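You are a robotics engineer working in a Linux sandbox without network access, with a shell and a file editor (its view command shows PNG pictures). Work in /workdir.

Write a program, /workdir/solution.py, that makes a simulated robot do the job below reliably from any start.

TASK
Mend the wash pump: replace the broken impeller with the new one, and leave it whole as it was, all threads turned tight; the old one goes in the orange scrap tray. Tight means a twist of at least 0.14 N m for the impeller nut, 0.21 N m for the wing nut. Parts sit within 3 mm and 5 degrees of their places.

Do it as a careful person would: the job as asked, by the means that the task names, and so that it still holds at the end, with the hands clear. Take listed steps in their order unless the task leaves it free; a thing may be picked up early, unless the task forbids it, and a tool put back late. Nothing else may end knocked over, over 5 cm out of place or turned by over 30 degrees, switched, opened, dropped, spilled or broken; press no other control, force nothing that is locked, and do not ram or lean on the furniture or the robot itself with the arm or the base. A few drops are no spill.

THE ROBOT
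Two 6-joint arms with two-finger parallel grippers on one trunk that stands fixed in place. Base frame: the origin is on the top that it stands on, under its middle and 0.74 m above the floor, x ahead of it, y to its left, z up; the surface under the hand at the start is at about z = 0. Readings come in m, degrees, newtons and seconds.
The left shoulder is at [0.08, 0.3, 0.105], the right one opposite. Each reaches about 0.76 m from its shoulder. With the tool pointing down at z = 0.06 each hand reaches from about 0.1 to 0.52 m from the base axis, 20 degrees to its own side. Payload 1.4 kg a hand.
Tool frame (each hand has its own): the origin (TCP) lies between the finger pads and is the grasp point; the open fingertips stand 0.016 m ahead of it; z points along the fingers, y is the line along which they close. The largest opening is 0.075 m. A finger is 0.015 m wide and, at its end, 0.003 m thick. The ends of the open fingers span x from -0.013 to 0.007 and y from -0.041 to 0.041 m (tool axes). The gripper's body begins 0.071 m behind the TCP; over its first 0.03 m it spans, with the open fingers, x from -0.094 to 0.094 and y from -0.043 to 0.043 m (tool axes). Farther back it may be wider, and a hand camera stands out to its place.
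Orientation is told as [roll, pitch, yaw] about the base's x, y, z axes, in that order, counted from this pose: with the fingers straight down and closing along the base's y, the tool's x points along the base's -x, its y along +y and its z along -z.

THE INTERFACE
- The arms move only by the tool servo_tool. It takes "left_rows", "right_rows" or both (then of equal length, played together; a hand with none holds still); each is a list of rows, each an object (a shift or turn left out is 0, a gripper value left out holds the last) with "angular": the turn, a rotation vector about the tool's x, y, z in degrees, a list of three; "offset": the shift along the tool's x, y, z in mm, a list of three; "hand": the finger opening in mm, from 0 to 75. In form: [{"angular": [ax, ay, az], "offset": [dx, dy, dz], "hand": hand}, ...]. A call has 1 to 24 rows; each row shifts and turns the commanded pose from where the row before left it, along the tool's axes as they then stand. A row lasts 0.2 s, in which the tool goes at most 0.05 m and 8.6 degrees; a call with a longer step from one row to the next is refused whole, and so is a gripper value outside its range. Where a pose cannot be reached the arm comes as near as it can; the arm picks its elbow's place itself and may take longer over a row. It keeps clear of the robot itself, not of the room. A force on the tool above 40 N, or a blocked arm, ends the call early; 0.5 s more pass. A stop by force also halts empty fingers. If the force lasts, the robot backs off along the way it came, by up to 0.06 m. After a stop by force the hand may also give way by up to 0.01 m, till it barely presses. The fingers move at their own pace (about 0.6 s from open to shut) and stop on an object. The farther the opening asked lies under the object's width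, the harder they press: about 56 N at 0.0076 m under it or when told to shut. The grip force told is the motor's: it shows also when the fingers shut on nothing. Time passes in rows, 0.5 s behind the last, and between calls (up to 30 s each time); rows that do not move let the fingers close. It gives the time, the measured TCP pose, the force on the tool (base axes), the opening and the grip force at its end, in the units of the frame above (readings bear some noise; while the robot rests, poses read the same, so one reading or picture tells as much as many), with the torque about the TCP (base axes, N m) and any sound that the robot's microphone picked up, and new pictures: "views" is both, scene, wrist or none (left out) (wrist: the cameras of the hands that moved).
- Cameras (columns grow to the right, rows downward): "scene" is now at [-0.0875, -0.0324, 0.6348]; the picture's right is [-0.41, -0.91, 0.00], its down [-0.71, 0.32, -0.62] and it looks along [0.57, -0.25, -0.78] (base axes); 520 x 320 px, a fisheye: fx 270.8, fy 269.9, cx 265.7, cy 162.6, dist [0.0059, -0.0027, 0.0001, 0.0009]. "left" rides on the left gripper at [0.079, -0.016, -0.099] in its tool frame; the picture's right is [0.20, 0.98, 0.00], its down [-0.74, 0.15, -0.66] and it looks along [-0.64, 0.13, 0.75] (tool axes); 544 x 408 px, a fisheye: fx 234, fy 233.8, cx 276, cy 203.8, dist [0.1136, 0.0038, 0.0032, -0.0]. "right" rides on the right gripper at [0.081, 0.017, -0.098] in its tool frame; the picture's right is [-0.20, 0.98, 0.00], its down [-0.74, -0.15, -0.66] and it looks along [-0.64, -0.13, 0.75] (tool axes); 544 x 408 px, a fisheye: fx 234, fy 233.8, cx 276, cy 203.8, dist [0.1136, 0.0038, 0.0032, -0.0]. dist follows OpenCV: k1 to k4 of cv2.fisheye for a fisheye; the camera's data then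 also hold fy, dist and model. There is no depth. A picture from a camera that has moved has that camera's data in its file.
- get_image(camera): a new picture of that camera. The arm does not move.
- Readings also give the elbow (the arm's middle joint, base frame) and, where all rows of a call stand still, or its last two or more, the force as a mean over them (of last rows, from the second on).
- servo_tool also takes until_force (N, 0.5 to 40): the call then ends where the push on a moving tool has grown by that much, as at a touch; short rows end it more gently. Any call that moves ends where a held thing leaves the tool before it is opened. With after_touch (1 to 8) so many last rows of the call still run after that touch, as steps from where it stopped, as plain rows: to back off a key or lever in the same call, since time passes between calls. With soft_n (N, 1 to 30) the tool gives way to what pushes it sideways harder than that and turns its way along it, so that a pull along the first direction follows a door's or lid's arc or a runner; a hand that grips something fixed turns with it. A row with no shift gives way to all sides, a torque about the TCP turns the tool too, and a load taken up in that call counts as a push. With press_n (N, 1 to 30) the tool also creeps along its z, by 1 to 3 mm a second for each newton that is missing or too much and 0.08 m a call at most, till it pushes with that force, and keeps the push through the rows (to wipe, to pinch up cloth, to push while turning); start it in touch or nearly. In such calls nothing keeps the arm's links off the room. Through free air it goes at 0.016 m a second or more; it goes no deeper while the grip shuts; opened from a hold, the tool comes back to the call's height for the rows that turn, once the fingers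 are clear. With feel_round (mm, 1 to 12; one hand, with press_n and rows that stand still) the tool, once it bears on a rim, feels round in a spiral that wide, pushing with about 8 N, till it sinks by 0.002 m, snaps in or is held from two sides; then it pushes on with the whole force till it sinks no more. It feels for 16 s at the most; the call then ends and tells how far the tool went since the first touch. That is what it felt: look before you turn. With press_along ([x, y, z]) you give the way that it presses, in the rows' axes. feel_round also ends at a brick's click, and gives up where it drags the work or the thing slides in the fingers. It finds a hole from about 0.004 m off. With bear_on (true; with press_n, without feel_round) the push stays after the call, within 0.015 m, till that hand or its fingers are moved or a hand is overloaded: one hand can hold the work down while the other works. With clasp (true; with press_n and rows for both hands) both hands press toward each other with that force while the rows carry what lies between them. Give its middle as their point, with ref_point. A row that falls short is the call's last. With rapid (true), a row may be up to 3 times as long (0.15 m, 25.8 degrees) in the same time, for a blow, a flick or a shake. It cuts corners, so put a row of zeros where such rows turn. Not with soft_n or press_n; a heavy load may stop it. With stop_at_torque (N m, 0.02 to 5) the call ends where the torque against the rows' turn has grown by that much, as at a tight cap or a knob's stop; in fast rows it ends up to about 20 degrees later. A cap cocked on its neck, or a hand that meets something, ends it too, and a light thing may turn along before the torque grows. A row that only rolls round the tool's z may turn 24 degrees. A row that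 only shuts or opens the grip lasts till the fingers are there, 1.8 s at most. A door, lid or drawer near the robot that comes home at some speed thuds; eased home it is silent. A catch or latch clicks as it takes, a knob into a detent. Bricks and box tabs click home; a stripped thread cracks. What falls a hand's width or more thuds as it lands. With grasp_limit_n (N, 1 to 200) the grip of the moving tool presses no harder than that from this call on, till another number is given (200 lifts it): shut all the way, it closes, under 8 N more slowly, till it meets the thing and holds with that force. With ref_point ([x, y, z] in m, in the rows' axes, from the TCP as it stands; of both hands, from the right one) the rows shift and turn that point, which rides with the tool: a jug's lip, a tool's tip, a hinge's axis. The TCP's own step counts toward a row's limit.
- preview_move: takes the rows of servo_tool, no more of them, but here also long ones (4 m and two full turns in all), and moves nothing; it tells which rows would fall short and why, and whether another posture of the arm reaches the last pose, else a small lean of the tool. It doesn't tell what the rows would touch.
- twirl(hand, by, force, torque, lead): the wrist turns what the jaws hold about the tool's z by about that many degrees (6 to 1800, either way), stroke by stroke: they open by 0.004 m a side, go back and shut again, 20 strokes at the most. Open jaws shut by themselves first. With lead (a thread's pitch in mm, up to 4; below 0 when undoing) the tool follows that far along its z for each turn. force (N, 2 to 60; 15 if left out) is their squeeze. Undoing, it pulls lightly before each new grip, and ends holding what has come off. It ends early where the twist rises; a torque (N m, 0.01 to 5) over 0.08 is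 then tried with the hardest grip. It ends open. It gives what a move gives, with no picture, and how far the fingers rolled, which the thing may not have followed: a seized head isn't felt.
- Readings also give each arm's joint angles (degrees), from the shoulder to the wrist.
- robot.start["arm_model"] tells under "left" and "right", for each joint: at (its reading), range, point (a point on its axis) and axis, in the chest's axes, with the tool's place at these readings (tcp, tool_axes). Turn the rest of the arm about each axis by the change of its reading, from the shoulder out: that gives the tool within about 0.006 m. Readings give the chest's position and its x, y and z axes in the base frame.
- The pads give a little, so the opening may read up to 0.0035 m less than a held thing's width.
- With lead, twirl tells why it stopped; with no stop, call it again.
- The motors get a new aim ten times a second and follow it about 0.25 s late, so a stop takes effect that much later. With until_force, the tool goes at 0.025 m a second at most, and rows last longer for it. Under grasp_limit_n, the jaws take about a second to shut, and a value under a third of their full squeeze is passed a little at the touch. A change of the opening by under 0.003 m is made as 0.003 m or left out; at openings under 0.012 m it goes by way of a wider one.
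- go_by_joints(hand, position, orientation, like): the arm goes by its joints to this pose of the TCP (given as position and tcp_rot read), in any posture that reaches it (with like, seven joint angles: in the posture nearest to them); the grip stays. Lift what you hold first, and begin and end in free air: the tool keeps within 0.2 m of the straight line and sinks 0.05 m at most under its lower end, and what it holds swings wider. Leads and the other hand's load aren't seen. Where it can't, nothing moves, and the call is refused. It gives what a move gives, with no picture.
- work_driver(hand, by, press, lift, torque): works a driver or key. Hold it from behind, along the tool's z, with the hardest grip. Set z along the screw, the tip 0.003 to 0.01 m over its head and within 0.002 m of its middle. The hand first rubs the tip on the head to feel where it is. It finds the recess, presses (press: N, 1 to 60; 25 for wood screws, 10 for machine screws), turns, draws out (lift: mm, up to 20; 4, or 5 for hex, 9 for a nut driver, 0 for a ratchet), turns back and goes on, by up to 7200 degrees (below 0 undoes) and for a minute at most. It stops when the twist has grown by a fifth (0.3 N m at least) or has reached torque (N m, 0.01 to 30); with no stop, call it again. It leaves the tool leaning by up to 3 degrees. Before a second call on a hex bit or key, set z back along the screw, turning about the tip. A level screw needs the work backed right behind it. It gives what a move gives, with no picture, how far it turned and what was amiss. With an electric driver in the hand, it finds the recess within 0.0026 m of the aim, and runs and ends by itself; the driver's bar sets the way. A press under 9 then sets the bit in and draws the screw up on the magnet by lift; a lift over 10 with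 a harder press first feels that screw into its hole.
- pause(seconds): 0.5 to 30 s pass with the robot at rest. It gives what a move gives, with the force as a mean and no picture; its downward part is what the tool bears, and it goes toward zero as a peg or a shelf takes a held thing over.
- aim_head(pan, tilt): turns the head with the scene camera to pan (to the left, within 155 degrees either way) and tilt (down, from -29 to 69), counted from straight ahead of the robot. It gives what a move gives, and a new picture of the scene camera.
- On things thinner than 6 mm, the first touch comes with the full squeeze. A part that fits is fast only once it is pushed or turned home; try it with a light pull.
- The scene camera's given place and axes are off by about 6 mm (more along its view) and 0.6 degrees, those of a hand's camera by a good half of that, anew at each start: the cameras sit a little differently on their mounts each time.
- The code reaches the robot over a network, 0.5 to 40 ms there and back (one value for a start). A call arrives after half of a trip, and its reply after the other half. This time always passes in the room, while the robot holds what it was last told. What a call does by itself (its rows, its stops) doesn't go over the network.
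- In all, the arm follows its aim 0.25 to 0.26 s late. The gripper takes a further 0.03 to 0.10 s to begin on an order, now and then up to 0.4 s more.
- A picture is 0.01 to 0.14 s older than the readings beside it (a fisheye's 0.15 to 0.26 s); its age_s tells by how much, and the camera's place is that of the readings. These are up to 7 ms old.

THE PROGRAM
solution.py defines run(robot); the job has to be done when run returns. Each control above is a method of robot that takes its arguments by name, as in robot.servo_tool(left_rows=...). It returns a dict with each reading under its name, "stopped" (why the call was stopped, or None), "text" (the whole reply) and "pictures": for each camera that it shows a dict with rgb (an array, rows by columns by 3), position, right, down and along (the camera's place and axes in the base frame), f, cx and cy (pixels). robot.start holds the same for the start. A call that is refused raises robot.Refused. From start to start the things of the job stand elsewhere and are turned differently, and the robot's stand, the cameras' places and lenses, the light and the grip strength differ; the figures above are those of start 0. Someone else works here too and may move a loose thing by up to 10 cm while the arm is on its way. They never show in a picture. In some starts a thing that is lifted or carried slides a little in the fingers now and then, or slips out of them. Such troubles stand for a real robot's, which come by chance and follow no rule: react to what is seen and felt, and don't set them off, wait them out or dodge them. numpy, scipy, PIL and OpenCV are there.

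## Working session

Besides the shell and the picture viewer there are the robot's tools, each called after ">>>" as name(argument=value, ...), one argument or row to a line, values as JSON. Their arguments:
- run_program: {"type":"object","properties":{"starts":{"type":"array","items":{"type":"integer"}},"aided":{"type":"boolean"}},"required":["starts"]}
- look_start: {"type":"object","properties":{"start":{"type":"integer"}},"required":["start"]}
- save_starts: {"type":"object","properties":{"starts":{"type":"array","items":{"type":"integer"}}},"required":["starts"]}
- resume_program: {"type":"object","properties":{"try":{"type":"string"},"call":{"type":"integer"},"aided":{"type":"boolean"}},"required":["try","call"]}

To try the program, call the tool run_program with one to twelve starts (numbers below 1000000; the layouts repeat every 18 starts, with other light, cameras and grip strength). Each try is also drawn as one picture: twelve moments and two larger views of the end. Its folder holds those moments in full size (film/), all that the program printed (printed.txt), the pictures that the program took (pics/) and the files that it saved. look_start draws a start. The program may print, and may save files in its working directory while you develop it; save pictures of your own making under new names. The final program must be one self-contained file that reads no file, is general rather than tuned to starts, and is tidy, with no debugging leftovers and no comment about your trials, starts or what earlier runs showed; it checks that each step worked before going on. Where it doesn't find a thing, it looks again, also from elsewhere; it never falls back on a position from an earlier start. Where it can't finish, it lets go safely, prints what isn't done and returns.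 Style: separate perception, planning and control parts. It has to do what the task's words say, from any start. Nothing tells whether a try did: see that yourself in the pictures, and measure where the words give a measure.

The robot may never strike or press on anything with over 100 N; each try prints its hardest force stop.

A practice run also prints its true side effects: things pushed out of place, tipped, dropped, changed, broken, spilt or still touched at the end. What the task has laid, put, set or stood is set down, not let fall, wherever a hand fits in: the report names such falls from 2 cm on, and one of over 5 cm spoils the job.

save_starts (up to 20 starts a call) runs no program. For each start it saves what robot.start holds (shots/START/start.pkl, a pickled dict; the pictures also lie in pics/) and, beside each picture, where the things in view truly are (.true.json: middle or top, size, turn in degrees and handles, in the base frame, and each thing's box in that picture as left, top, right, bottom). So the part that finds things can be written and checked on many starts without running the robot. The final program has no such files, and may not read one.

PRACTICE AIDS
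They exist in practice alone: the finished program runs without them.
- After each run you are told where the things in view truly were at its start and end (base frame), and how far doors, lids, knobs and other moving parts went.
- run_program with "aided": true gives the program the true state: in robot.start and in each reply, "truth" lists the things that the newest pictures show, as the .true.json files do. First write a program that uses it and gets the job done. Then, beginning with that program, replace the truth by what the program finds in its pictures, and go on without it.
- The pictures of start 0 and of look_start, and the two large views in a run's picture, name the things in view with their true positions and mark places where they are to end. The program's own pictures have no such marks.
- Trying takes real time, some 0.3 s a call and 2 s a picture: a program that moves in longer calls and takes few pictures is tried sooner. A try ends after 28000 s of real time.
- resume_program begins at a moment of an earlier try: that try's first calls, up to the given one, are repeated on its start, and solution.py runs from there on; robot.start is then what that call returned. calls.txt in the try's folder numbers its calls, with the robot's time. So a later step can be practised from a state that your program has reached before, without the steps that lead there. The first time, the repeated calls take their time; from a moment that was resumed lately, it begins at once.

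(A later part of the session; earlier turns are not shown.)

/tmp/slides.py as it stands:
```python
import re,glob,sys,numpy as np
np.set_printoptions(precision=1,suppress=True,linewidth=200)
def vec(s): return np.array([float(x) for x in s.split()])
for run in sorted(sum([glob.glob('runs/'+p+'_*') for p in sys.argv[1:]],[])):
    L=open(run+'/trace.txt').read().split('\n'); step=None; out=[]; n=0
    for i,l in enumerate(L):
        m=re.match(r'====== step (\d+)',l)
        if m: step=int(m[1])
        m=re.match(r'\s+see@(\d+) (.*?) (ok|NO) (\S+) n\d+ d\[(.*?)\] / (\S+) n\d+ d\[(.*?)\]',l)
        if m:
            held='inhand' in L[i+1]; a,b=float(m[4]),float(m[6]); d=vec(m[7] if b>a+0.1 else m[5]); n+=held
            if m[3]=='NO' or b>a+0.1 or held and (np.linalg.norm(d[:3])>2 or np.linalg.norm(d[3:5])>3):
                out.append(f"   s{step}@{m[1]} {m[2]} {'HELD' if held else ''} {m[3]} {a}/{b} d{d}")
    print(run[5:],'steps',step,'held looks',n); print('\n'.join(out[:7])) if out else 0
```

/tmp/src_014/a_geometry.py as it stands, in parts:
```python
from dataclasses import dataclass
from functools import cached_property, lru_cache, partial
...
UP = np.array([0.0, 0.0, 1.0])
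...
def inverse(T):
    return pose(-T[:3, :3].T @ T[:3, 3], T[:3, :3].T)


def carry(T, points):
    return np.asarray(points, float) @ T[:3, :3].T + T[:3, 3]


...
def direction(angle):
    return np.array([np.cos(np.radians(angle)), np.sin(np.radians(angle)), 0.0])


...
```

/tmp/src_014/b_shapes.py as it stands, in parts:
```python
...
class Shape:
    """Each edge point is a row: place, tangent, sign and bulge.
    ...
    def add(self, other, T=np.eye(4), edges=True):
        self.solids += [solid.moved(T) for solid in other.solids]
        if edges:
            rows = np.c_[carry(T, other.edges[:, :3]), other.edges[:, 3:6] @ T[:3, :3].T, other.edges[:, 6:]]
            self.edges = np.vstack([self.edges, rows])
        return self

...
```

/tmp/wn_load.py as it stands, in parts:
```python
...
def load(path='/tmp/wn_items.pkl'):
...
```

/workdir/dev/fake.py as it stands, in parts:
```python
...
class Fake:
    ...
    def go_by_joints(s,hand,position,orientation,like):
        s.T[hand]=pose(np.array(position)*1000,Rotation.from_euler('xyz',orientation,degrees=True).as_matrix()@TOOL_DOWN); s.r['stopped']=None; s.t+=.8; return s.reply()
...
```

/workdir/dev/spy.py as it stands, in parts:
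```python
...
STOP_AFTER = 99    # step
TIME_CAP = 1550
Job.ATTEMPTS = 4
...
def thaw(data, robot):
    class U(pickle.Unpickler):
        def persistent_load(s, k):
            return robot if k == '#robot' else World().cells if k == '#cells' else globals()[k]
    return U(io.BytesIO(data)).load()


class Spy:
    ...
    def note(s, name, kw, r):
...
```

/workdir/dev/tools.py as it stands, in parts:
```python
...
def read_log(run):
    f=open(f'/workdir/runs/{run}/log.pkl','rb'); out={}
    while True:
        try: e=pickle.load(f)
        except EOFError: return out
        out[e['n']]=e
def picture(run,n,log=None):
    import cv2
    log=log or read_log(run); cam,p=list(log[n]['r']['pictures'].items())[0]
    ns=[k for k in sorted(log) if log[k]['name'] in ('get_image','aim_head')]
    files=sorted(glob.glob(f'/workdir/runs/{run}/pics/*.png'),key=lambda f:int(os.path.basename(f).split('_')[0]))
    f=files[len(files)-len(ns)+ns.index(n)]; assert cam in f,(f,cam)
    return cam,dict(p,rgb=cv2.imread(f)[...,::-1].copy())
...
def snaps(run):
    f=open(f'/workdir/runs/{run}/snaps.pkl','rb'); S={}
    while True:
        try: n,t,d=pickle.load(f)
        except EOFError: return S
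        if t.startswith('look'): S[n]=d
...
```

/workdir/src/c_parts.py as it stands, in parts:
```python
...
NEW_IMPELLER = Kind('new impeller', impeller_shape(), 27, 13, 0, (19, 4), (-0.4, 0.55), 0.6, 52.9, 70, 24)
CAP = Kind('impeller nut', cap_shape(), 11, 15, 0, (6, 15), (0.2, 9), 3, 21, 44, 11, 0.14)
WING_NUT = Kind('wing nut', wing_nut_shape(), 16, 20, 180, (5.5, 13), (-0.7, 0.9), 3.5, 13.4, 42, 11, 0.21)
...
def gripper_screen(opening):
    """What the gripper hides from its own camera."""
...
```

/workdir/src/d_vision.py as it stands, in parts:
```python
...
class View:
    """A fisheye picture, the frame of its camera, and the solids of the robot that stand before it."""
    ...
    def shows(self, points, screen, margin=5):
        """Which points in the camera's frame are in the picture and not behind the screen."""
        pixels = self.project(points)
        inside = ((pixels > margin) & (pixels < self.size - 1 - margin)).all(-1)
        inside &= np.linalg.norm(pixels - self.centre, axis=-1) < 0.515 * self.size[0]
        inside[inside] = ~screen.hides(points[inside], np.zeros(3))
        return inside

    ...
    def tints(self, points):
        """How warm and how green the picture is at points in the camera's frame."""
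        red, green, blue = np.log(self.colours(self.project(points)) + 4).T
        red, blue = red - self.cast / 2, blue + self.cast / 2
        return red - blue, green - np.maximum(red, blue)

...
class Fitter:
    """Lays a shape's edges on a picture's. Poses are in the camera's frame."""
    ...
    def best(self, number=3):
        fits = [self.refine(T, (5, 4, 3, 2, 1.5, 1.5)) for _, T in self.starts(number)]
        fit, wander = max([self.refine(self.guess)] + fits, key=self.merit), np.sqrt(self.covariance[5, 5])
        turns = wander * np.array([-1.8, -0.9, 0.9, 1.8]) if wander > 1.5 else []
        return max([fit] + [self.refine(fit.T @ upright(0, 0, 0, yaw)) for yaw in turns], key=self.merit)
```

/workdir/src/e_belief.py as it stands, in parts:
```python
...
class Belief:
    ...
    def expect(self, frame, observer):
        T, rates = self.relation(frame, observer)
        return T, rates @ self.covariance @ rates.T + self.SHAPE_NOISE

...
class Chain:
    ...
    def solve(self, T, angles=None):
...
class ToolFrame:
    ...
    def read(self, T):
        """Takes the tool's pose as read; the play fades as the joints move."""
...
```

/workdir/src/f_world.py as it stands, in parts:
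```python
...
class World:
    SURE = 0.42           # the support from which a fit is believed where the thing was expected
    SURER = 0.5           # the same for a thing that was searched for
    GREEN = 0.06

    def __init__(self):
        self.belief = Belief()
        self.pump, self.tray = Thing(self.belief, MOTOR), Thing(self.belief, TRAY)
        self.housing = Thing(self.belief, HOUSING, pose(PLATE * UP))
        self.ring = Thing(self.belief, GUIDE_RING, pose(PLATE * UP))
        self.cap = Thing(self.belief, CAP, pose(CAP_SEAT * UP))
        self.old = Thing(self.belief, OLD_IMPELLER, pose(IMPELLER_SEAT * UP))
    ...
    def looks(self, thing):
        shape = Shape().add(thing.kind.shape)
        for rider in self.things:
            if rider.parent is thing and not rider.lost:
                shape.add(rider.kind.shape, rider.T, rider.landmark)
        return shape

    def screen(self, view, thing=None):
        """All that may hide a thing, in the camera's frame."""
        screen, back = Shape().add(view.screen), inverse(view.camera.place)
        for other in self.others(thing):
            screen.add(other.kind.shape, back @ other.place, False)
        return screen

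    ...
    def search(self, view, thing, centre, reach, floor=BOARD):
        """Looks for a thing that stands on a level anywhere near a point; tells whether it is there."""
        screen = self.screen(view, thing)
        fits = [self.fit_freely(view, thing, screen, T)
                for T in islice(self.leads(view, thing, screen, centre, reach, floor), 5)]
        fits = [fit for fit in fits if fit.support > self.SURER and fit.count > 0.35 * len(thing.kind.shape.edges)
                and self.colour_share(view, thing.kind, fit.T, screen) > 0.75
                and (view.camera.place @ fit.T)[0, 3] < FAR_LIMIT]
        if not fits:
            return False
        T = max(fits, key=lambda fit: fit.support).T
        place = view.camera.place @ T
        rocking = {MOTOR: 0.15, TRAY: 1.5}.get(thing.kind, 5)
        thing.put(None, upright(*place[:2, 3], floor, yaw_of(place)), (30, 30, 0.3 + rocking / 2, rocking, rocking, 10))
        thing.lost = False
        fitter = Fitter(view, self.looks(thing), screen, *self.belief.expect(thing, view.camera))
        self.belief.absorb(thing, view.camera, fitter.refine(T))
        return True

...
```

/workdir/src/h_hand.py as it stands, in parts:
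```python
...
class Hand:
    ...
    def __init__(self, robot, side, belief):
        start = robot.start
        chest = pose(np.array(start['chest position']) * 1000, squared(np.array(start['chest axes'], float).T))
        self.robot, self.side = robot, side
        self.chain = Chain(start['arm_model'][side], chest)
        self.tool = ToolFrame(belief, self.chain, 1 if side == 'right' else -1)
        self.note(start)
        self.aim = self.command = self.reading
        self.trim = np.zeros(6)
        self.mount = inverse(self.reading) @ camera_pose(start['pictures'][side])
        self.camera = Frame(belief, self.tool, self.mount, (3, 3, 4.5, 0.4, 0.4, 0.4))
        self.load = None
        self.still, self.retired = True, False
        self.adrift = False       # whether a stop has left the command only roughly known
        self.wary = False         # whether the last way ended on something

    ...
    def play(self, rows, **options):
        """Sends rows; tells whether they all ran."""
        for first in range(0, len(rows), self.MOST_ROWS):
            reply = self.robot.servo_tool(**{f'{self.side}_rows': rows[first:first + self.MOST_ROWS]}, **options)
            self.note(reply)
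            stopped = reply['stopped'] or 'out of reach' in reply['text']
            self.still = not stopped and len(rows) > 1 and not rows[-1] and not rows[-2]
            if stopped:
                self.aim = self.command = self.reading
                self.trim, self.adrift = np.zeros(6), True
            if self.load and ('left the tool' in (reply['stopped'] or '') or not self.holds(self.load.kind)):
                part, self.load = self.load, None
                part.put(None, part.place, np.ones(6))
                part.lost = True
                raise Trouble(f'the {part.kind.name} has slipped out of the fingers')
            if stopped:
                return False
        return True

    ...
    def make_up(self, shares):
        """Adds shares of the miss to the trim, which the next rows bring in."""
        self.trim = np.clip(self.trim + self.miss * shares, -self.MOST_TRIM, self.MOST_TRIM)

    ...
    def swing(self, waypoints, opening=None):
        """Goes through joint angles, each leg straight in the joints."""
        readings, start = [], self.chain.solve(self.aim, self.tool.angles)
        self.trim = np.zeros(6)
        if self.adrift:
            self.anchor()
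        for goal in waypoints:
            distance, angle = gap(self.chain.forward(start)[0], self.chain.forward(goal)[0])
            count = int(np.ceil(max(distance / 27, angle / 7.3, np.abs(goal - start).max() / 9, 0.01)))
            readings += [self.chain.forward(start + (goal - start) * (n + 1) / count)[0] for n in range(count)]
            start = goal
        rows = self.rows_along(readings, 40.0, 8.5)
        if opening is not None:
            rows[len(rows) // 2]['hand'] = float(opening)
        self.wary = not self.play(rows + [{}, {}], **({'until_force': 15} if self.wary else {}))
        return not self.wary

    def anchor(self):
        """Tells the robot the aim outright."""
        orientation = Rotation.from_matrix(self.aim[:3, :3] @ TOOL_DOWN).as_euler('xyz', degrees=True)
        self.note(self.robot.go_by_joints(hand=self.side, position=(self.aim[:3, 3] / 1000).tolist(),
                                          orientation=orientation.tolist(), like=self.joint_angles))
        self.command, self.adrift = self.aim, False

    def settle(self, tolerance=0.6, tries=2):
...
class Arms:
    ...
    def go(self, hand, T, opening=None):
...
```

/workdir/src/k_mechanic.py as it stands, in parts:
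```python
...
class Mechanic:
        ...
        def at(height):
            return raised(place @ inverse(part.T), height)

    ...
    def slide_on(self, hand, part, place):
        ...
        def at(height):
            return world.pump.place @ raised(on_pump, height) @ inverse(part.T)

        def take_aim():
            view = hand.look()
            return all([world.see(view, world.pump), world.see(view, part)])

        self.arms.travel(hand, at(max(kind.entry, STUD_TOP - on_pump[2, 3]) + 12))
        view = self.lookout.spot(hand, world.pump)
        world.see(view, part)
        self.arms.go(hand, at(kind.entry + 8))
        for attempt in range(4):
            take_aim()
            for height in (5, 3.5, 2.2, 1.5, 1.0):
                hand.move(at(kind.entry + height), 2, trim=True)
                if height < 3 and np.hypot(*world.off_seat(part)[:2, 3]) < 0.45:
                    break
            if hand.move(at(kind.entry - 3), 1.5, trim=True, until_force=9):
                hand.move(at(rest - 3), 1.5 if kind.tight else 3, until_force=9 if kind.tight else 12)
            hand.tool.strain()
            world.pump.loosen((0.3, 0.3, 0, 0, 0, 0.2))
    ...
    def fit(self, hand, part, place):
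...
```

View /workdir/v/crops.png

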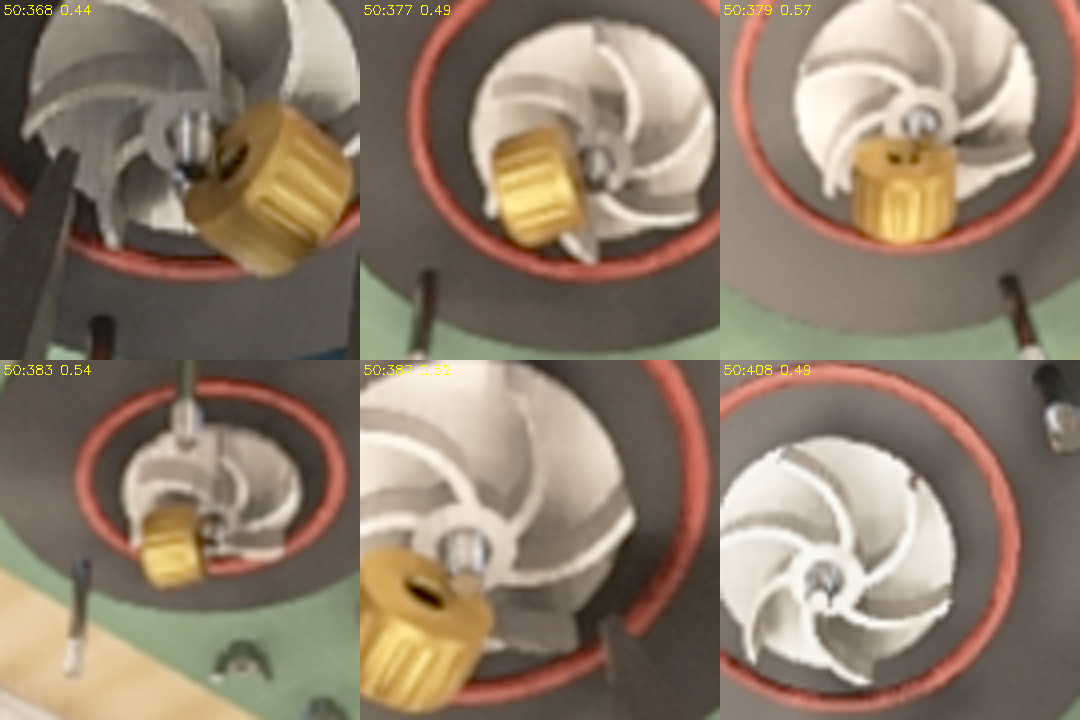

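```bash
cd /workdir; cat > /tmp/col2.py <<'EOF'
import os; os.environ['OMP_NUM_THREADS']='1'
import sys,re; sys.path.insert(0,'/workdir/dev'); from tools import *
G=env(); globals().update(G)
for run in sorted(glob.glob('runs/01[47]_*')):
    run=run[5:]; log=read_log(run); S=snaps(run); L=open(f'runs/{run}/trace.txt').read(); out=run[4:]
    for name,attr in (('impeller nut','cap'),('new impeller','new'),('old impeller','old')):
        W=[]
        for n in re.findall(rf'see@(\d+) {name} ok',L)[:11]:
            n=int(n); job=thaw(S[n],None); cam,p=picture(run,n,log); h=[h for h in job.arms.hands if h.side==cam][0]
            v=View(p,h.camera,Shape().add(gripper_screen(round(float(h.opening))),inverse(h.camera.T))); w=job.world; c=getattr(w,attr)
            if run.endswith('50') and n>362: continue
            T,C=w.belief.expect(c,v.camera); sc=w.screen(v,c); T=Fitter(v,w.looks(c),sc,T,C+c.mishap).best().T
            r,z=c.kind.face; pts=carry(T,[r*direction(a)+z*UP for a in range(0,360,15)]); pts=pts[v.shows(pts,sc)]
            if len(pts)>4: W.append(np.percentile(v.tints(pts)[0],[25,50,75]))
        if W: W=np.array(W); out+=f' | {attr} min25 {W[:,0].min():.2f} med {np.median(W[:,1]):.2f} max75 {W[:,2].max():.2f}'
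    print(out,flush=True)
EOF
timeout 550 python3 /tmp/col2.py
```

```text
start20 | cap min25 1.08 med 1.25 max75 1.37 | new min25 0.14 med 0.23 max75 0.31 | old min25 0.75 med 0.85 max75 0.96
start21 | cap min25 1.08 med 1.19 max75 1.31 | new min25 0.01 med 0.26 max75 0.31 | old min25 0.77 med 0.84 max75 0.94
start22
start25 | cap min25 1.18 med 1.35 max75 1.43 | new min25 0.16 med 0.25 max75 0.31 | old min25 0.78 med 0.88 max75 0.97
start31 | cap min25 0.76 med 1.26 max75 1.49 | new min25 0.16 med 0.27 max75 0.33 | old min25 0.69 med 0.84 max75 0.95
start32
start34 | cap min25 1.24 med 1.28 max75 1.32 | new min25 0.19 med 0.26 max75 0.32 | old min25 0.72 med 0.88 max75 0.94
start36 | cap min25 1.03 med 1.36 max75 1.46 | new min25 0.12 med 0.22 max75 0.30 | old min25 0.75 med 0.88 max75 0.98
start37 | cap min25 1.01 med 1.16 max75 1.37 | new min25 0.23 med 0.29 max75 0.36 | old min25 0.66 med 0.88 max75 0.96
start40 | cap min25 1.14 med 1.28 max75 1.38 | new min25 0.21 med 0.28 max75 0.34 | old min25 0.74 med 0.88 max75 0.96
start41 | cap min25 1.27 med 1.34 max75 1.40 | new min25 0.18 med 0.25 max75 0.31 | old min25 0.61 med 0.86 max75 0.99
start42 | cap min25 1.01 med 1.25 max75 1.44 | new min25 0.11 med 0.22 max75 0.34 | old min25 0.78 med 0.84 max75 0.98
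start49 | cap min25 1.19 med 1.27 max75 1.52 | new min25 0.18 med 0.29 max75 0.36 | old min25 0.79 med 0.88 max75 1.00
start50 | cap min25 1.20 med 1.30 max75 1.42 | new min25 0.15 med 0.26 max75 0.32 | old min25 0.82 med 0.88 max75 0.96
```

```bash
cd /workdir; cat > /tmp/ed.py <<'EOF'
def sub(path, old, new, count=1):
    s = open(path).read()
    assert s.count(old) >= 1, (path, old)
    open(path, 'w').write(s.replace(old, new, count))
EOF
python3 - <<'EOF'
exec(open('/tmp/ed.py').read())
sub('src/c_parts.py', "(6, 15), (0.2, 9)", "(6, 15), (0.5, 9)")
sub('src/f_world.py', '''    SURE = 0.42           # the support from which a fit is believed where the thing was expected
    SURER = 0.5           # the same for a thing that was searched for
''', '''    SURE = 0.44           # the support from which a fit is believed where the thing was expected
    SURER = 0.5           # the same for a large thing that was searched for
    SUREST = 0.58         # and for a small one
''')
sub('src/f_world.py', '''        fits = [fit for fit in fits if fit.support > self.SURER and fit.count > 0.35 * len(thing.kind.shape.edges)
''', '''        needed = self.SURER if thing.kind.radius > 50 else self.SUREST
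        fits = [fit for fit in fits if fit.support > needed and fit.count > 0.35 * len(thing.kind.shape.edges)
''')
sub('src/h_hand.py', '''        self.adrift = False       # whether a stop has left the command only roughly known
''', '')
sub('src/h_hand.py', '''                self.trim, self.adrift = np.zeros(6), True
''', '''                self.trim = np.zeros(6)
''')
sub('src/h_hand.py', '''        readings, start = [], self.chain.solve(self.aim, self.tool.angles)
        self.trim = np.zeros(6)
        if self.adrift:
            self.anchor()
''', '''        readings, start = [], self.chain.solve(self.aim, self.tool.angles)
        self.anchor()
''')
sub('src/h_hand.py', '''        """Tells the robot the aim outright."""
''', '''        """Tells the robot the aim outright, since the sum of many rows drifts."""
''')
sub('src/h_hand.py', '''        self.command, self.adrift = self.aim, False
''', '''        self.command, self.trim = self.aim, np.zeros(6)
''')
sub('src/k_mechanic.py', '''        self.arms.go(hand, at(kind.entry + 8))
''', '''        self.arms.go(hand, at(kind.entry + 8))
        hand.make_up((0, 0, 0.8, 0, 0, 0))
''')
EOF
grep -n "adrift" src/* dev/*.py; sed -i "/if not hasattr(h, 'trim')/d; /for h in JOB.arms.hands:/d; /setdefault('askew'/d" dev/spy.py; sed -n '/^def run/,$p' dev/spy.py; ./mk.sh dev/spy.py; HALT=1 python3 dev/fake.py 14
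python3 - <<'EOF'
import pickle,glob,numpy as np
# how far did go_by_joints move the tool, and how long did it take
for run in ('017_start50','017_start42'):
    f=open(f'/workdir/runs/{run}/log.pkl','rb'); prev=None
    while True:
        try: e=pickle.load(f)
        except EOFError: break
        if e['name']=='go_by_joints':
            h=e['kw']['hand']; print(run,e['n'],h,'moved',((np.array(e['r'][h+'_position'])-prev[h+'_position'])*1000).round(1),'to aim',((np.array(e['kw']['position'])-e['r'][h+'_position'])*1000).round(1),'dt',round(e['r']['t']-prev['t'],1),'o',prev[h+'_opening'],e['r'][h+'_opening'],'g',prev[h+'_grasp_force'],e['r'][h+'_grasp_force'])
        if 'left_position' in e['r']: prev=e['r']
EOF
```

```text
dev/spy.py:198:        if not hasattr(h, 'trim'): h.trim, h.command, h.adrift, h.joint_angles = np.zeros(6), h.aim, True, list(robot.start[h.side + '_joint angles'])
def run(robot):
    global TRACE, SPY, JOB
    TRACE = open('trace.txt', 'w'); SPY = Spy(robot, RESUME[1] if RESUME else 0)
    JOB = thaw(load_snap(*RESUME, 'step'), SPY) if RESUME else Job(SPY)
    try:
        JOB.run()
    except SystemExit:
        print('stopped on purpose')
    except Exception:
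        say(traceback.format_exc()); print(traceback.format_exc())
    say(f'====== end t {SPY.t:.0f} calls {SPY.n} cpu {time.process_time():.0f}')
    print(f't {SPY.t:.0f} calls {SPY.n} cpu {time.process_time():.0f}')
2286 solution.py
The pump is mended.
t 1290 calls 760 cpu 25
017_start50 142 left moved [0.1 0.  0.8] to aim [0.2 0.6 1.3] dt 1.1 o 0.042 0.042 g 0.1 0.1
017_start50 200 right moved [-0.4 -0.7  1.7] to aim [-0.1  0.2  1. ] dt 1.3 o 0.0422 0.0422 g 0.1 0.1
017_start50 314 right moved [0.7 0.3 0.3] to aim [-0.5 -0.2  1.2] dt 1.3 o 0.0648 0.0648 g 0.0 0.1
017_start50 414 left moved [-0.5  0.   0.4] to aim [-0.7  1.   1.3] dt 1.0 o 0.0596 0.0596 g 0.2 0.0
017_start42 92 left moved [-0.6 -1.   0.5] to aim [-0.7  0.5  1.4] dt 1.1 o 0.0421 0.0421 g 0.0 0.0
017_start42 144 left moved [-0.6  1.1  2.3] to aim [-0.1  0.4  1.1] dt 1.1 o 0.0421 0.0421 g 0.0 0.0
017_start42 203 right moved [ 0.2 -0.8  0.5] to aim [-0.2 -0.7  1.2] dt 1.5 o 0.0421 0.0421 g 0.0 0.0
017_start42 244 left moved [0.1 0.1 1.6] to aim [-0.5  0.1  0.5] dt 1.2 o 0.0578 0.0578 g 0.0 0.1
017_start42 299 right moved [0.1 0.4 1. ] to aim [-0.5 -0.2  1.6] dt 1.3 o 0.0437 0.0437 g 0.0 0.1
017_start42 319 right moved [-0.3  0.3  0.7] to aim [-0.6 -1.4  0.8] dt 1.2 o 0.0648 0.0648 g 0.0 0.0
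017_start42 414 right moved [-0.3 -0.6  0.1] to aim [-0.1 -0.1  0.1] dt 1.5 o 0.0435 0.0435 g 0.0 0.1
017_start42 444 left moved [0. 0. 0.] to aim [-0.4 -0.  -0.6] dt 2.1 o 0.0578 0.0578 g 0.0 0.0
017_start42 540 right moved [-0.2  1.5 -0.4] to aim [ 0.4 -0.5 -0.2] dt 1.3 o 0.0419 0.0419 g 0.0 0.1
017_start42 611 left moved [-1.2  0.   0.4] to aim [ 0.2  0.9 -0.8] dt 1.4 o 0.0421 0.0421 g 0.0 0.0
017_start42 681 left moved [ 0.5 -0.2  1.1] to aim [-0.6  0.2  0.6] dt 1.2 o 0.0421 0.0421 g 0.0 0.0
```

```bash
cd /workdir; python3 - <<'EOF'
exec(open('/tmp/ed.py').read())
sub('src/h_hand.py', '''        self.note(self.robot.go_by_joints(hand=self.side, position=(self.aim[:3, 3] / 1000).tolist(),
                                          orientation=orientation.tolist(), like=self.joint_angles))
        self.command, self.trim = self.aim, np.zeros(6)
''', '''        self.trim = np.zeros(6)
        with suppress(self.robot.Refused):
            self.note(self.robot.go_by_joints(hand=self.side, position=(self.aim[:3, 3] / 1000).tolist(),
                                              orientation=orientation.tolist(), like=self.joint_angles))
            self.command = self.aim
''')
sub('src/a_geometry.py', 'from dataclasses', 'from contextlib import suppress\nfrom dataclasses')
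EOF
sed -i 's/^TIME_CAP = 1550/TIME_CAP = 1700/' dev/spy.py; ./mk.sh dev/spy.py; HALT=1 python3 dev/fake.py 3
```

```text
2289 solution.py
The pump is mended.
t 1301 calls 767 cpu 24
```

>>> run_program(
  starts=[68,26,27,28,29,48,51,35],
  aided=true,
)

```text
start 68: the program ran to its end; ended at 1383 s after 739 calls; force stops 0; side effects: none; picture: runs/018_start68/film.png
truly, at the start (base frame, m): new impeller middle [0.113, -0.094, 0.012], turned 128.0 degrees; guide ring middle [0.26, 0.0, 0.091], turned -90.0 degrees; pump housing middle [0.253, 0.0, 0.104], turned -90.0 degrees; wing nut middle [0.32, 0.0, 0.12], turned -90.0 degrees; wing nut middle [0.226, 0.049, 0.12], turned -90.0 degrees; wing nut middle [0.226, -0.049, 0.12], turned -90.0 degrees; scrap top [0.25, -0.31, 0.012], turned -90.0 degrees; orange scrap tray middle [0.25, -0.31, 0.019], turned -90.0 degrees; teal t-shirt middle [0.311, -0.567, 0.032], its own corners (two of the hem, then the upper outer ends) [[0.315, -0.646, 0.001], [0.307, -0.574, 0.001], [0.409, -0.518, 0.001], [0.234, -0.622, 0.001]], the middle of its top edge [0.333, -0.483, 0.005], 21% lying open; pump leaflet middle [0.596, 0.021, 0.133], turned -91.0 degrees; wash pump motor middle [0.26, 0.0, 0.065], turned -90.0 degrees; green parts board middle [0.27, 0.0, 0.004], turned -90.0 degrees
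truly, at the end (base frame, m): new impeller middle [0.26, 0.001, 0.085], turned 111.0 degrees; guide ring middle [0.26, 0.001, 0.091], turned -90.0 degrees; pump housing middle [0.254, 0.001, 0.104], turned -90.0 degrees; impeller nut middle [0.26, 0.001, 0.099], turned 71.0 degrees; wing nut middle [0.32, 0.0, 0.12], turned 22.0 degrees; wing nut middle [0.226, 0.05, 0.12], turned 20.0 degrees; wing nut middle [0.226, -0.048, 0.12], turned 128.0 degrees; broken impeller middle [0.255, -0.308, 0.019], turned -103.0 degrees; scrap top [0.25, -0.31, 0.012], turned -90.0 degrees; teal t-shirt middle [0.311, -0.567, 0.032], its own corners (two of the hem, then the upper outer ends) [[0.315, -0.646, 0.001], [0.307, -0.574, 0.001], [0.409, -0.518, 0.001], [0.234, -0.622, 0.001]], the middle of its top edge [0.333, -0.483, 0.005], 21% lying open; orange scrap tray middle [0.25, -0.31, 0.019], turned -90.0 degrees
The pump is mended.
t 1383 calls 739 cpu 74

start 26: the program ran to its end; ended at 1335 s after 725 calls; force stops 0; side effects: none; picture: runs/018_start26/film.png
truly, at the start (base frame, m): new impeller middle [0.236, -0.201, 0.015], turned 69.0 degrees; guide ring middle [0.26, 0.0, 0.091], turned -90.0 degrees; pump housing middle [0.253, 0.0, 0.104], turned -90.0 degrees; wing nut middle [0.32, 0.0, 0.12], turned -90.0 degrees; wing nut middle [0.226, 0.049, 0.12], turned -90.0 degrees; wing nut middle [0.226, -0.049, 0.12], turned -90.0 degrees; scrap top [0.25, -0.31, 0.012], turned -90.0 degrees; orange scrap tray middle [0.25, -0.31, 0.019], turned -90.0 degrees; teal t-shirt middle [0.311, -0.567, 0.032], its own corners (two of the hem, then the upper outer ends) [[0.315, -0.646, 0.001], [0.307, -0.574, 0.001], [0.409, -0.518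, 0.001], [0.234, -0.622, 0.001]], the middle of its top edge [0.333, -0.483, 0.005], 21% lying open; wash pump motor middle [0.26, 0.0, 0.065], turned -90.0 degrees; green parts board middle [0.27, 0.0, 0.004], turned -90.0 degrees; pump leaflet middle [0.595, 0.009, 0.133], turned -92.0 degrees
truly, at the end (base frame, m): new impeller middle [0.26, 0.0, 0.085], turned 21.0 degrees; guide ring middle [0.26, 0.001, 0.091], turned -90.0 degrees; pump housing middle [0.254, 0.001, 0.104], turned -90.0 degrees; impeller nut middle [0.26, 0.001, 0.099], turned 49.0 degrees; wing nut middle [0.32, 0.0, 0.12], turned 25.0 degrees; wing nut middle [0.226, 0.05, 0.12], turned 20.0 degrees; wing nut middle [0.226, -0.048, 0.12], turned 125.0 degrees; broken impeller middle [0.253, -0.309, 0.019], turned -104.0 degrees; scrap top [0.25, -0.31, 0.012], turned -90.0 degrees; teal t-shirt middle [0.311, -0.567, 0.032], its own corners (two of the hem, then the upper outer ends) [[0.315, -0.646, 0.001], [0.307, -0.574, 0.001], [0.409, -0.518, 0.001], [0.234, -0.622, 0.001]], the middle of its top edge [0.333, -0.483, 0.005], 21% lying open; orange scrap tray middle [0.25, -0.31, 0.019], turned -90.0 degrees
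The pump is mended.
t 1335 calls 725 cpu 72

start 27: the program ran to its end; ended at 1372 s after 732 calls; force stops 0; side effects: none; picture: runs/018_start27/film.png
truly, at the start (base frame, m): new impeller middle [0.195, -0.141, 0.015], turned -71.0 degrees; guide ring middle [0.26, 0.0, 0.091], turned -90.0 degrees; pump housing middle [0.253, 0.0, 0.104], turned -90.0 degrees; wing nut middle [0.32, 0.0, 0.12], turned -90.0 degrees; wing nut middle [0.226, 0.049, 0.12], turned -90.0 degrees; wing nut middle [0.226, -0.049, 0.12], turned -90.0 degrees; scrap top [0.25, -0.31, 0.012], turned -90.0 degrees; orange scrap tray middle [0.25, -0.31, 0.019], turned -90.0 degrees; teal t-shirt middle [0.311, -0.567, 0.032], its own corners (two of the hem, then the upper outer ends) [[0.315, -0.646, 0.001], [0.307, -0.574, 0.001], [0.409, -0.518, 0.001], [0.234, -0.622, 0.001]], the middle of its top edge [0.333, -0.483, 0.005], 21% lying open; pump leaflet middle [0.605, -0.059, 0.133], turned -90.0 degrees; wash pump motor middle [0.26, 0.0, 0.065], turned -90.0 degrees; green parts board middle [0.27, 0.0, 0.004], turned -90.0 degrees
truly, at the end (base frame, m): new impeller middle [0.26, 0.0, 0.085], turned -95.0 degrees; guide ring middle [0.259, 0.001, 0.091], turned -90.0 degrees; pump housing middle [0.253, 0.001, 0.104], turned -90.0 degrees; impeller nut middle [0.26, 0.001, 0.099], turned 61.0 degrees; wing nut middle [0.32, 0.0, 0.12], turned 23.0 degrees; wing nut middle [0.226, 0.05, 0.12], turned 15.0 degrees; wing nut middle [0.225, -0.048, 0.12], turned 127.0 degrees; broken impeller middle [0.249, -0.311, 0.019], turned -104.0 degrees; scrap top [0.25, -0.311, 0.012], turned -90.0 degrees; teal t-shirt middle [0.311, -0.567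, 0.032], its own corners (two of the hem, then the upper outer ends) [[0.315, -0.646, 0.001], [0.307, -0.574, 0.001], [0.409, -0.518, 0.001], [0.234, -0.622, 0.001]], the middle of its top edge [0.333, -0.483, 0.005], 21% lying open; orange scrap tray middle [0.25, -0.311, 0.019], turned -90.0 degrees
The pump is mended.
t 1372 calls 732 cpu 71

start 28: the program ran to its end; ended at 1375 s after 730 calls; force stops 0; side effects: none; picture: runs/018_start28/film.png
truly, at the start (base frame, m): new impeller middle [0.16, -0.152, 0.015], turned 124.0 degrees; guide ring middle [0.26, 0.0, 0.091], turned -90.0 degrees; pump housing middle [0.253, 0.0, 0.104], turned -90.0 degrees; wing nut middle [0.32, 0.0, 0.12], turned -90.0 degrees; wing nut middle [0.226, 0.049, 0.12], turned -90.0 degrees; wing nut middle [0.226, -0.049, 0.12], turned -90.0 degrees; scrap top [0.25, -0.31, 0.012], turned -90.0 degrees; orange scrap tray middle [0.25, -0.31, 0.019], turned -90.0 degrees; teal t-shirt middle [0.311, -0.567, 0.032], its own corners (two of the hem, then the upper outer ends) [[0.315, -0.646, 0.001], [0.307, -0.574, 0.001], [0.409, -0.518, 0.001], [0.234, -0.622, 0.001]], the middle of its top edge [0.333, -0.483, 0.005], 21% lying open; wash pump motor middle [0.26, 0.0, 0.065], turned -90.0 degrees; green parts board middle [0.27, 0.0, 0.004], turned -90.0 degrees; pump leaflet middle [0.599, -0.013, 0.133], turned -91.0 degrees
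truly, at the end (base frame, m): new impeller middle [0.26, 0.0, 0.085], turned -116.0 degrees; guide ring middle [0.259, 0.0, 0.091], turned -90.0 degrees; pump housing middle [0.254, 0.001, 0.104], turned -90.0 degrees; impeller nut middle [0.26, 0.0, 0.099], turned 58.0 degrees; wing nut middle [0.32, 0.0, 0.12], turned 23.0 degrees; wing nut middle [0.226, 0.05, 0.12], turned 14.0 degrees; wing nut middle [0.225, -0.049, 0.12], turned 125.0 degrees; broken impeller middle [0.248, -0.312, 0.019], turned -103.0 degrees; scrap top [0.25, -0.313, 0.012], turned -90.0 degrees; teal t-shirt middle [0.311, -0.567, 0.032], its own corners (two of the hem, then the upper outer ends) [[0.315, -0.646, 0.001], [0.307, -0.574, 0.001], [0.409, -0.518, 0.001], [0.234, -0.622, 0.001]], the middle of its top edge [0.333, -0.483, 0.005], 21% lying open; orange scrap tray middle [0.25, -0.313, 0.019], turned -90.0 degrees
The pump is mended.
t 1375 calls 730 cpu 72

start 29: the program ran to its end; ended at 1344 s after 732 calls; force stops 0; side effects: none; picture: runs/018_start29/film.png
truly, at the start (base frame, m): new impeller middle [0.175, -0.125, 0.015], turned 91.0 degrees; guide ring middle [0.26, 0.0, 0.091], turned -90.0 degrees; pump housing middle [0.253, 0.0, 0.104], turned -90.0 degrees; wing nut middle [0.32, 0.0, 0.12], turned -90.0 degrees; wing nut middle [0.226, 0.049, 0.12], turned -90.0 degrees; wing nut middle [0.226, -0.049, 0.12], turned -90.0 degrees; scrap top [0.261, -0.26, 0.012], turned -34.0 degrees; orange scrap tray middle [0.261, -0.26, 0.019], turned -34.0 degrees; pump leaflet middle [0.597, -0.073, 0.133], turned -89.0 degrees; teal t-shirt middle [0.311, -0.567, 0.032], its own corners (two of the hem, then the upper outer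 ends) [[0.315, -0.646, 0.001], [0.307, -0.574, 0.001], [0.409, -0.518, 0.001], [0.234, -0.622, 0.001]], the middle of its top edge [0.333, -0.483, 0.005], 21% lying open; wash pump motor middle [0.26, 0.0, 0.065], turned -90.0 degrees; green parts board middle [0.27, 0.0, 0.004], turned -90.0 degrees
truly, at the end (base frame, m): new impeller middle [0.261, 0.001, 0.085], turned 61.0 degrees; guide ring middle [0.261, 0.002, 0.091], turned -90.0 degrees; pump housing middle [0.255, 0.001, 0.104], turned -90.0 degrees; impeller nut middle [0.261, 0.001, 0.099], turned 72.0 degrees; wing nut middle [0.321, 0.001, 0.12], turned 25.0 degrees; wing nut middle [0.226, 0.05, 0.12], turned 16.0 degrees; wing nut middle [0.226, -0.048, 0.12], turned 129.0 degrees; broken impeller middle [0.261, -0.259, 0.019], turned -61.0 degrees; scrap top [0.261, -0.26, 0.012], turned -34.0 degrees; teal t-shirt middle [0.311, -0.567, 0.032], its own corners (two of the hem, then the upper outer ends) [[0.315, -0.646, 0.001], [0.307, -0.574, 0.001], [0.409, -0.518, 0.001], [0.234, -0.622, 0.001]], the middle of its top edge [0.333, -0.483, 0.005], 21% lying open; orange scrap tray middle [0.261, -0.26, 0.019], turned -34.0 degrees
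The pump is mended.
t 1344 calls 732 cpu 72

start 48: the program ran to its end; ended at 1311 s after 723 calls; force stops 0; side effects: none; picture: runs/018_start48/film.png
truly, at the start (base frame, m): new impeller middle [0.18, -0.237, 0.015], turned -119.0 degrees; pump housing middle [0.253, -0.1, 0.104], turned -90.0 degrees; wing nut middle [0.32, -0.1, 0.12], turned -90.0 degrees; wing nut middle [0.226, -0.051, 0.12], turned -90.0 degrees; wing nut middle [0.226, -0.149, 0.12], turned -90.0 degrees; scrap top [0.217, -0.398, 0.012], turned -97.0 degrees; orange scrap tray middle [0.217, -0.398, 0.019], turned -97.0 degrees; wash pump motor middle [0.26, -0.1, 0.065], turned -90.0 degrees; green parts board middle [0.27, -0.1, 0.004], turned -90.0 degrees; pump leaflet middle [0.595, -0.1, 0.133], turned -90.0 degrees; teal t-shirt middle [0.311, -0.667, 0.032], its own corners (two of the hem, then the upper outer ends) [[0.315, -0.746, 0.001], [0.307, -0.674, 0.001], [0.409, -0.618, 0.001], [0.234, -0.722, 0.001]], the middle of its top edge [0.333, -0.583, 0.005], 21% lying open
truly, at the end (base frame, m): new impeller middle [0.259, -0.1, 0.085], turned -87.0 degrees; guide ring middle [0.259, -0.1, 0.091], turned -89.0 degrees; pump housing middle [0.252, -0.1, 0.104], turned -90.0 degrees; impeller nut middle [0.259, -0.1, 0.099], turned 58.0 degrees; wing nut middle [0.319, -0.099, 0.12], turned 108.0 degrees; wing nut middle [0.224, -0.051, 0.12], turned 128.0 degrees; wing nut middle [0.225, -0.149, 0.12], turned 113.0 degrees; broken impeller middle [0.218, -0.397, 0.019], turned -92.0 degrees; scrap top [0.217, -0.398, 0.012], turned -97.0 degrees; orange scrap tray middle [0.217, -0.398, 0.019], turned -97.0 degrees; teal t-shirt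 middle [0.311, -0.667, 0.032], its own corners (two of the hem, then the upper outer ends) [[0.315, -0.746, 0.001], [0.307, -0.674, 0.001], [0.409, -0.618, 0.001], [0.234, -0.722, 0.001]], the middle of its top edge [0.333, -0.583, 0.005], 21% lying open; wash pump motor middle [0.259, -0.1, 0.065], turned -90.0 degrees
The pump is mended.
t 1311 calls 723 cpu 71

start 51: the program ran to its end; ended at 1346 s after 740 calls; force stops 0; side effects: none; picture: runs/018_start51/film.png
truly, at the start (base frame, m): new impeller middle [0.138, -0.025, 0.015], turned 31.0 degrees; pump housing middle [0.253, 0.05, 0.104], turned -90.0 degrees; wing nut middle [0.32, 0.05, 0.12], turned -90.0 degrees; wing nut middle [0.226, 0.099, 0.12], turned -90.0 degrees; wing nut middle [0.226, 0.001, 0.12], turned -90.0 degrees; scrap top [0.206, -0.212, 0.012], turned -86.0 degrees; orange scrap tray middle [0.206, -0.212, 0.019], turned -86.0 degrees; teal t-shirt middle [0.311, -0.517, 0.032], its own corners (two of the hem, then the upper outer ends) [[0.315, -0.596, 0.001], [0.307, -0.524, 0.001], [0.409, -0.468, 0.001], [0.234, -0.572, 0.001]], the middle of its top edge [0.333, -0.433, 0.005], 21% lying open; wash pump motor middle [0.26, 0.05, 0.065], turned -90.0 degrees; green parts board middle [0.27, 0.05, 0.004], turned -90.0 degrees; pump leaflet middle [0.595, 0.043, 0.133], turned -87.0 degrees
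truly, at the end (base frame, m): new impeller middle [0.261, 0.051, 0.085], turned -6.0 degrees; guide ring middle [0.261, 0.051, 0.091], turned -90.0 degrees; pump housing middle [0.254, 0.051, 0.104], turned -90.0 degrees; impeller nut middle [0.26, 0.05, 0.099], turned 72.0 degrees; wing nut middle [0.32, 0.05, 0.12], turned 29.0 degrees; wing nut middle [0.226, 0.1, 0.12], turned 21.0 degrees; wing nut middle [0.226, 0.001, 0.12], turned 132.0 degrees; broken impeller middle [0.207, -0.212, 0.019], turned -90.0 degrees; scrap top [0.206, -0.212, 0.012], turned -86.0 degrees; teal t-shirt middle [0.311, -0.517, 0.032], its own corners (two of the hem, then the upper outer ends) [[0.315, -0.596, 0.001], [0.307, -0.524, 0.001], [0.409, -0.468, 0.001], [0.234, -0.572, 0.001]], the middle of its top edge [0.333, -0.433, 0.005], 21% lying open; orange scrap tray middle [0.206, -0.212, 0.019], turned -86.0 degrees
The pump is mended.
t 1346 calls 740 cpu 71

start 35: the program ran to its end; ended at 1371 s after 729 calls; force stops 0; side effects: none; picture: runs/018_start35/film.png
truly, at the start (base frame, m): new impeller middle [0.245, -0.137, 0.015], turned 38.0 degrees; guide ring middle [0.26, 0.0, 0.091], turned -90.0 degrees; pump housing middle [0.253, 0.0, 0.104], turned -90.0 degrees; wing nut middle [0.32, 0.0, 0.12], turned -90.0 degrees; wing nut middle [0.226, 0.049, 0.12], turned -90.0 degrees; wing nut middle [0.226, -0.049, 0.12], turned -90.0 degrees; scrap top [0.25, -0.31, 0.012], turned -90.0 degrees; orange scrap tray middle [0.25, -0.31, 0.019], turned -90.0 degrees; teal t-shirt middle [0.311, -0.567, 0.032], its own corners (two of the hem, then the upper outer ends) [[0.315, -0.646, 0.001], [0.307, -0.574, 0.001], [0.409, -0.518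, 0.001], [0.234, -0.622, 0.001]], the middle of its top edge [0.333, -0.483, 0.005], 21% lying open; pump leaflet middle [0.595, 0.024, 0.133], turned -92.0 degrees; wash pump motor middle [0.26, 0.0, 0.065], turned -90.0 degrees; green parts board middle [0.27, 0.0, 0.004], turned -90.0 degrees
truly, at the end (base frame, m): new impeller middle [0.261, 0.001, 0.085], turned -171.0 degrees; guide ring middle [0.26, 0.001, 0.091], turned -90.0 degrees; pump housing middle [0.254, 0.001, 0.104], turned -90.0 degrees; impeller nut middle [0.261, 0.001, 0.099], turned 60.0 degrees; wing nut middle [0.321, 0.0, 0.12], turned 29.0 degrees; wing nut middle [0.227, 0.05, 0.12], turned 14.0 degrees; wing nut middle [0.226, -0.048, 0.12], turned 128.0 degrees; broken impeller middle [0.248, -0.311, 0.019], turned -104.0 degrees; scrap top [0.249, -0.313, 0.012], turned -90.0 degrees; teal t-shirt middle [0.311, -0.567, 0.032], its own corners (two of the hem, then the upper outer ends) [[0.315, -0.646, 0.001], [0.307, -0.574, 0.001], [0.409, -0.518, 0.001], [0.234, -0.622, 0.001]], the middle of its top edge [0.333, -0.483, 0.005], 21% lying open; orange scrap tray middle [0.249, -0.313, 0.019], turned -90.0 degrees
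The pump is mended.
t 1371 calls 729 cpu 72
```

```bash
cd /workdir; cp -r src /tmp/src_018; cat runs/018_*/trace.txt | grep "^   !" | sed -E 's/^   ! [0-9]+ //; s/[0-9]+(\.[0-9]+)?/N/g' | cut -c1-130 | sort | uniq -c | sort -rn | head -20; for r in runs/018_*; do echo "$r $(awk '/====== step/{if(last)printf "%s ",last; last=""} /felt/{last=$2}' $r/trace.txt)"; done; python3 /tmp/slides.py 018 | sed -E 's/  +/ /g; s/\[ /[/g; s/ \]/]/g; s/\. / /g'
```

```text
     32 stopped in row N (right hand): the force on the tool changed by as much as was asked; the commanded pose now lies on the row's lin
     20 stopped in row N (left hand): the force on the tool changed by as much as was asked; the commanded pose now lies on the row's line
     17 stopped in row N (left hand): the torque grew by the amount asked; the commanded pose is now the measured one
     15 stopped in row N (right hand): the torque grew by the amount asked; the commanded pose is now the measured one
runs/018_start26 0.295 0.410 0.335 0.335 
runs/018_start27 0.312 0.338 0.360 0.380 
runs/018_start28 0.275 0.378 0.370 0.355 
runs/018_start29 0.295 0.383 0.385 0.352 
runs/018_start35 0.310 0.335 0.385 0.330 
runs/018_start48 0.335 0.388 0.365 0.410 
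runs/018_start51 0.270 0.390 0.348 0.335 
runs/018_start68 0.307 0.338 0.343 0.338 
018_start26 steps 17 held looks 42
 s6@255 guide ring HELD ok 0.79/0.8 d[1.2 -0.5 1.7 0.1 0.1 0.]
 s16@720 scrap tray ok 0.57/0.69 d[-0.4 -1.2 -1.8 -3.4 -1.1 0.1]
018_start27 steps 17 held looks 42
 s13@521 wing nut HELD ok 0.58/0.7 d[-0.2 0.1 0.2 1.1 2 1.]
 s16@727 scrap tray ok 0.59/0.72 d[2.1 -1.2 -1.7 0.9 -2.9 -0.2]
018_start28 steps 17 held looks 42
 s7@314 impeller nut HELD ok 0.7/0.66 d[2.2 -1.4 2 0.9 1.1 -0.]
 s16@725 scrap tray ok 0.49/0.68 d[2.1 -1.8 -1.6 1.3 -2.5 0.5]
018_start29 steps 17 held looks 42
 s2@99 wing nut HELD ok 0.66/0.72 d[-1.6 -0.5 1.5 -0.2 -1.1 -3.9]
 s16@727 scrap tray ok 0.69/0.84 d[-1.8 -2.4 0.3 -4.1 2.1 0.]
018_start35 steps 17 held looks 42
 s4@213 wing nut HELD ok 0.68/0.71 d[-1.9 -0.7 1.5 0.1 -0.8 -3.2]
 s7@313 impeller nut HELD ok 0.82/0.87 d[2.5 -1.6 2.3 0.1 -0.2 -0.]
 s16@724 scrap tray ok 0.52/0.69 d[2.5 -2.5 -1.9 0.4 -2.8 0.3]
018_start48 steps 17 held looks 42
 s10@382 impeller nut HELD ok 0.32/0.89 d[-1.2 1.2 -5.9 -0.3 0 -0.]
018_start51 steps 17 held looks 42
 s5@239 housing HELD ok 0.55/0.81 d[-0.7 0.9 0.3 -0.3 -0.2 -3.5]
018_start68 steps 17 held looks 42
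 s2@97 wing nut HELD ok 0.82/0.84 d[-2 -0.7 2.1 0.3 -1.3 -2.8]
 s16@734 scrap tray ok 0.71/0.81 d[-0.8 0.9 2.2 -1.7 0.4 0.1]
```

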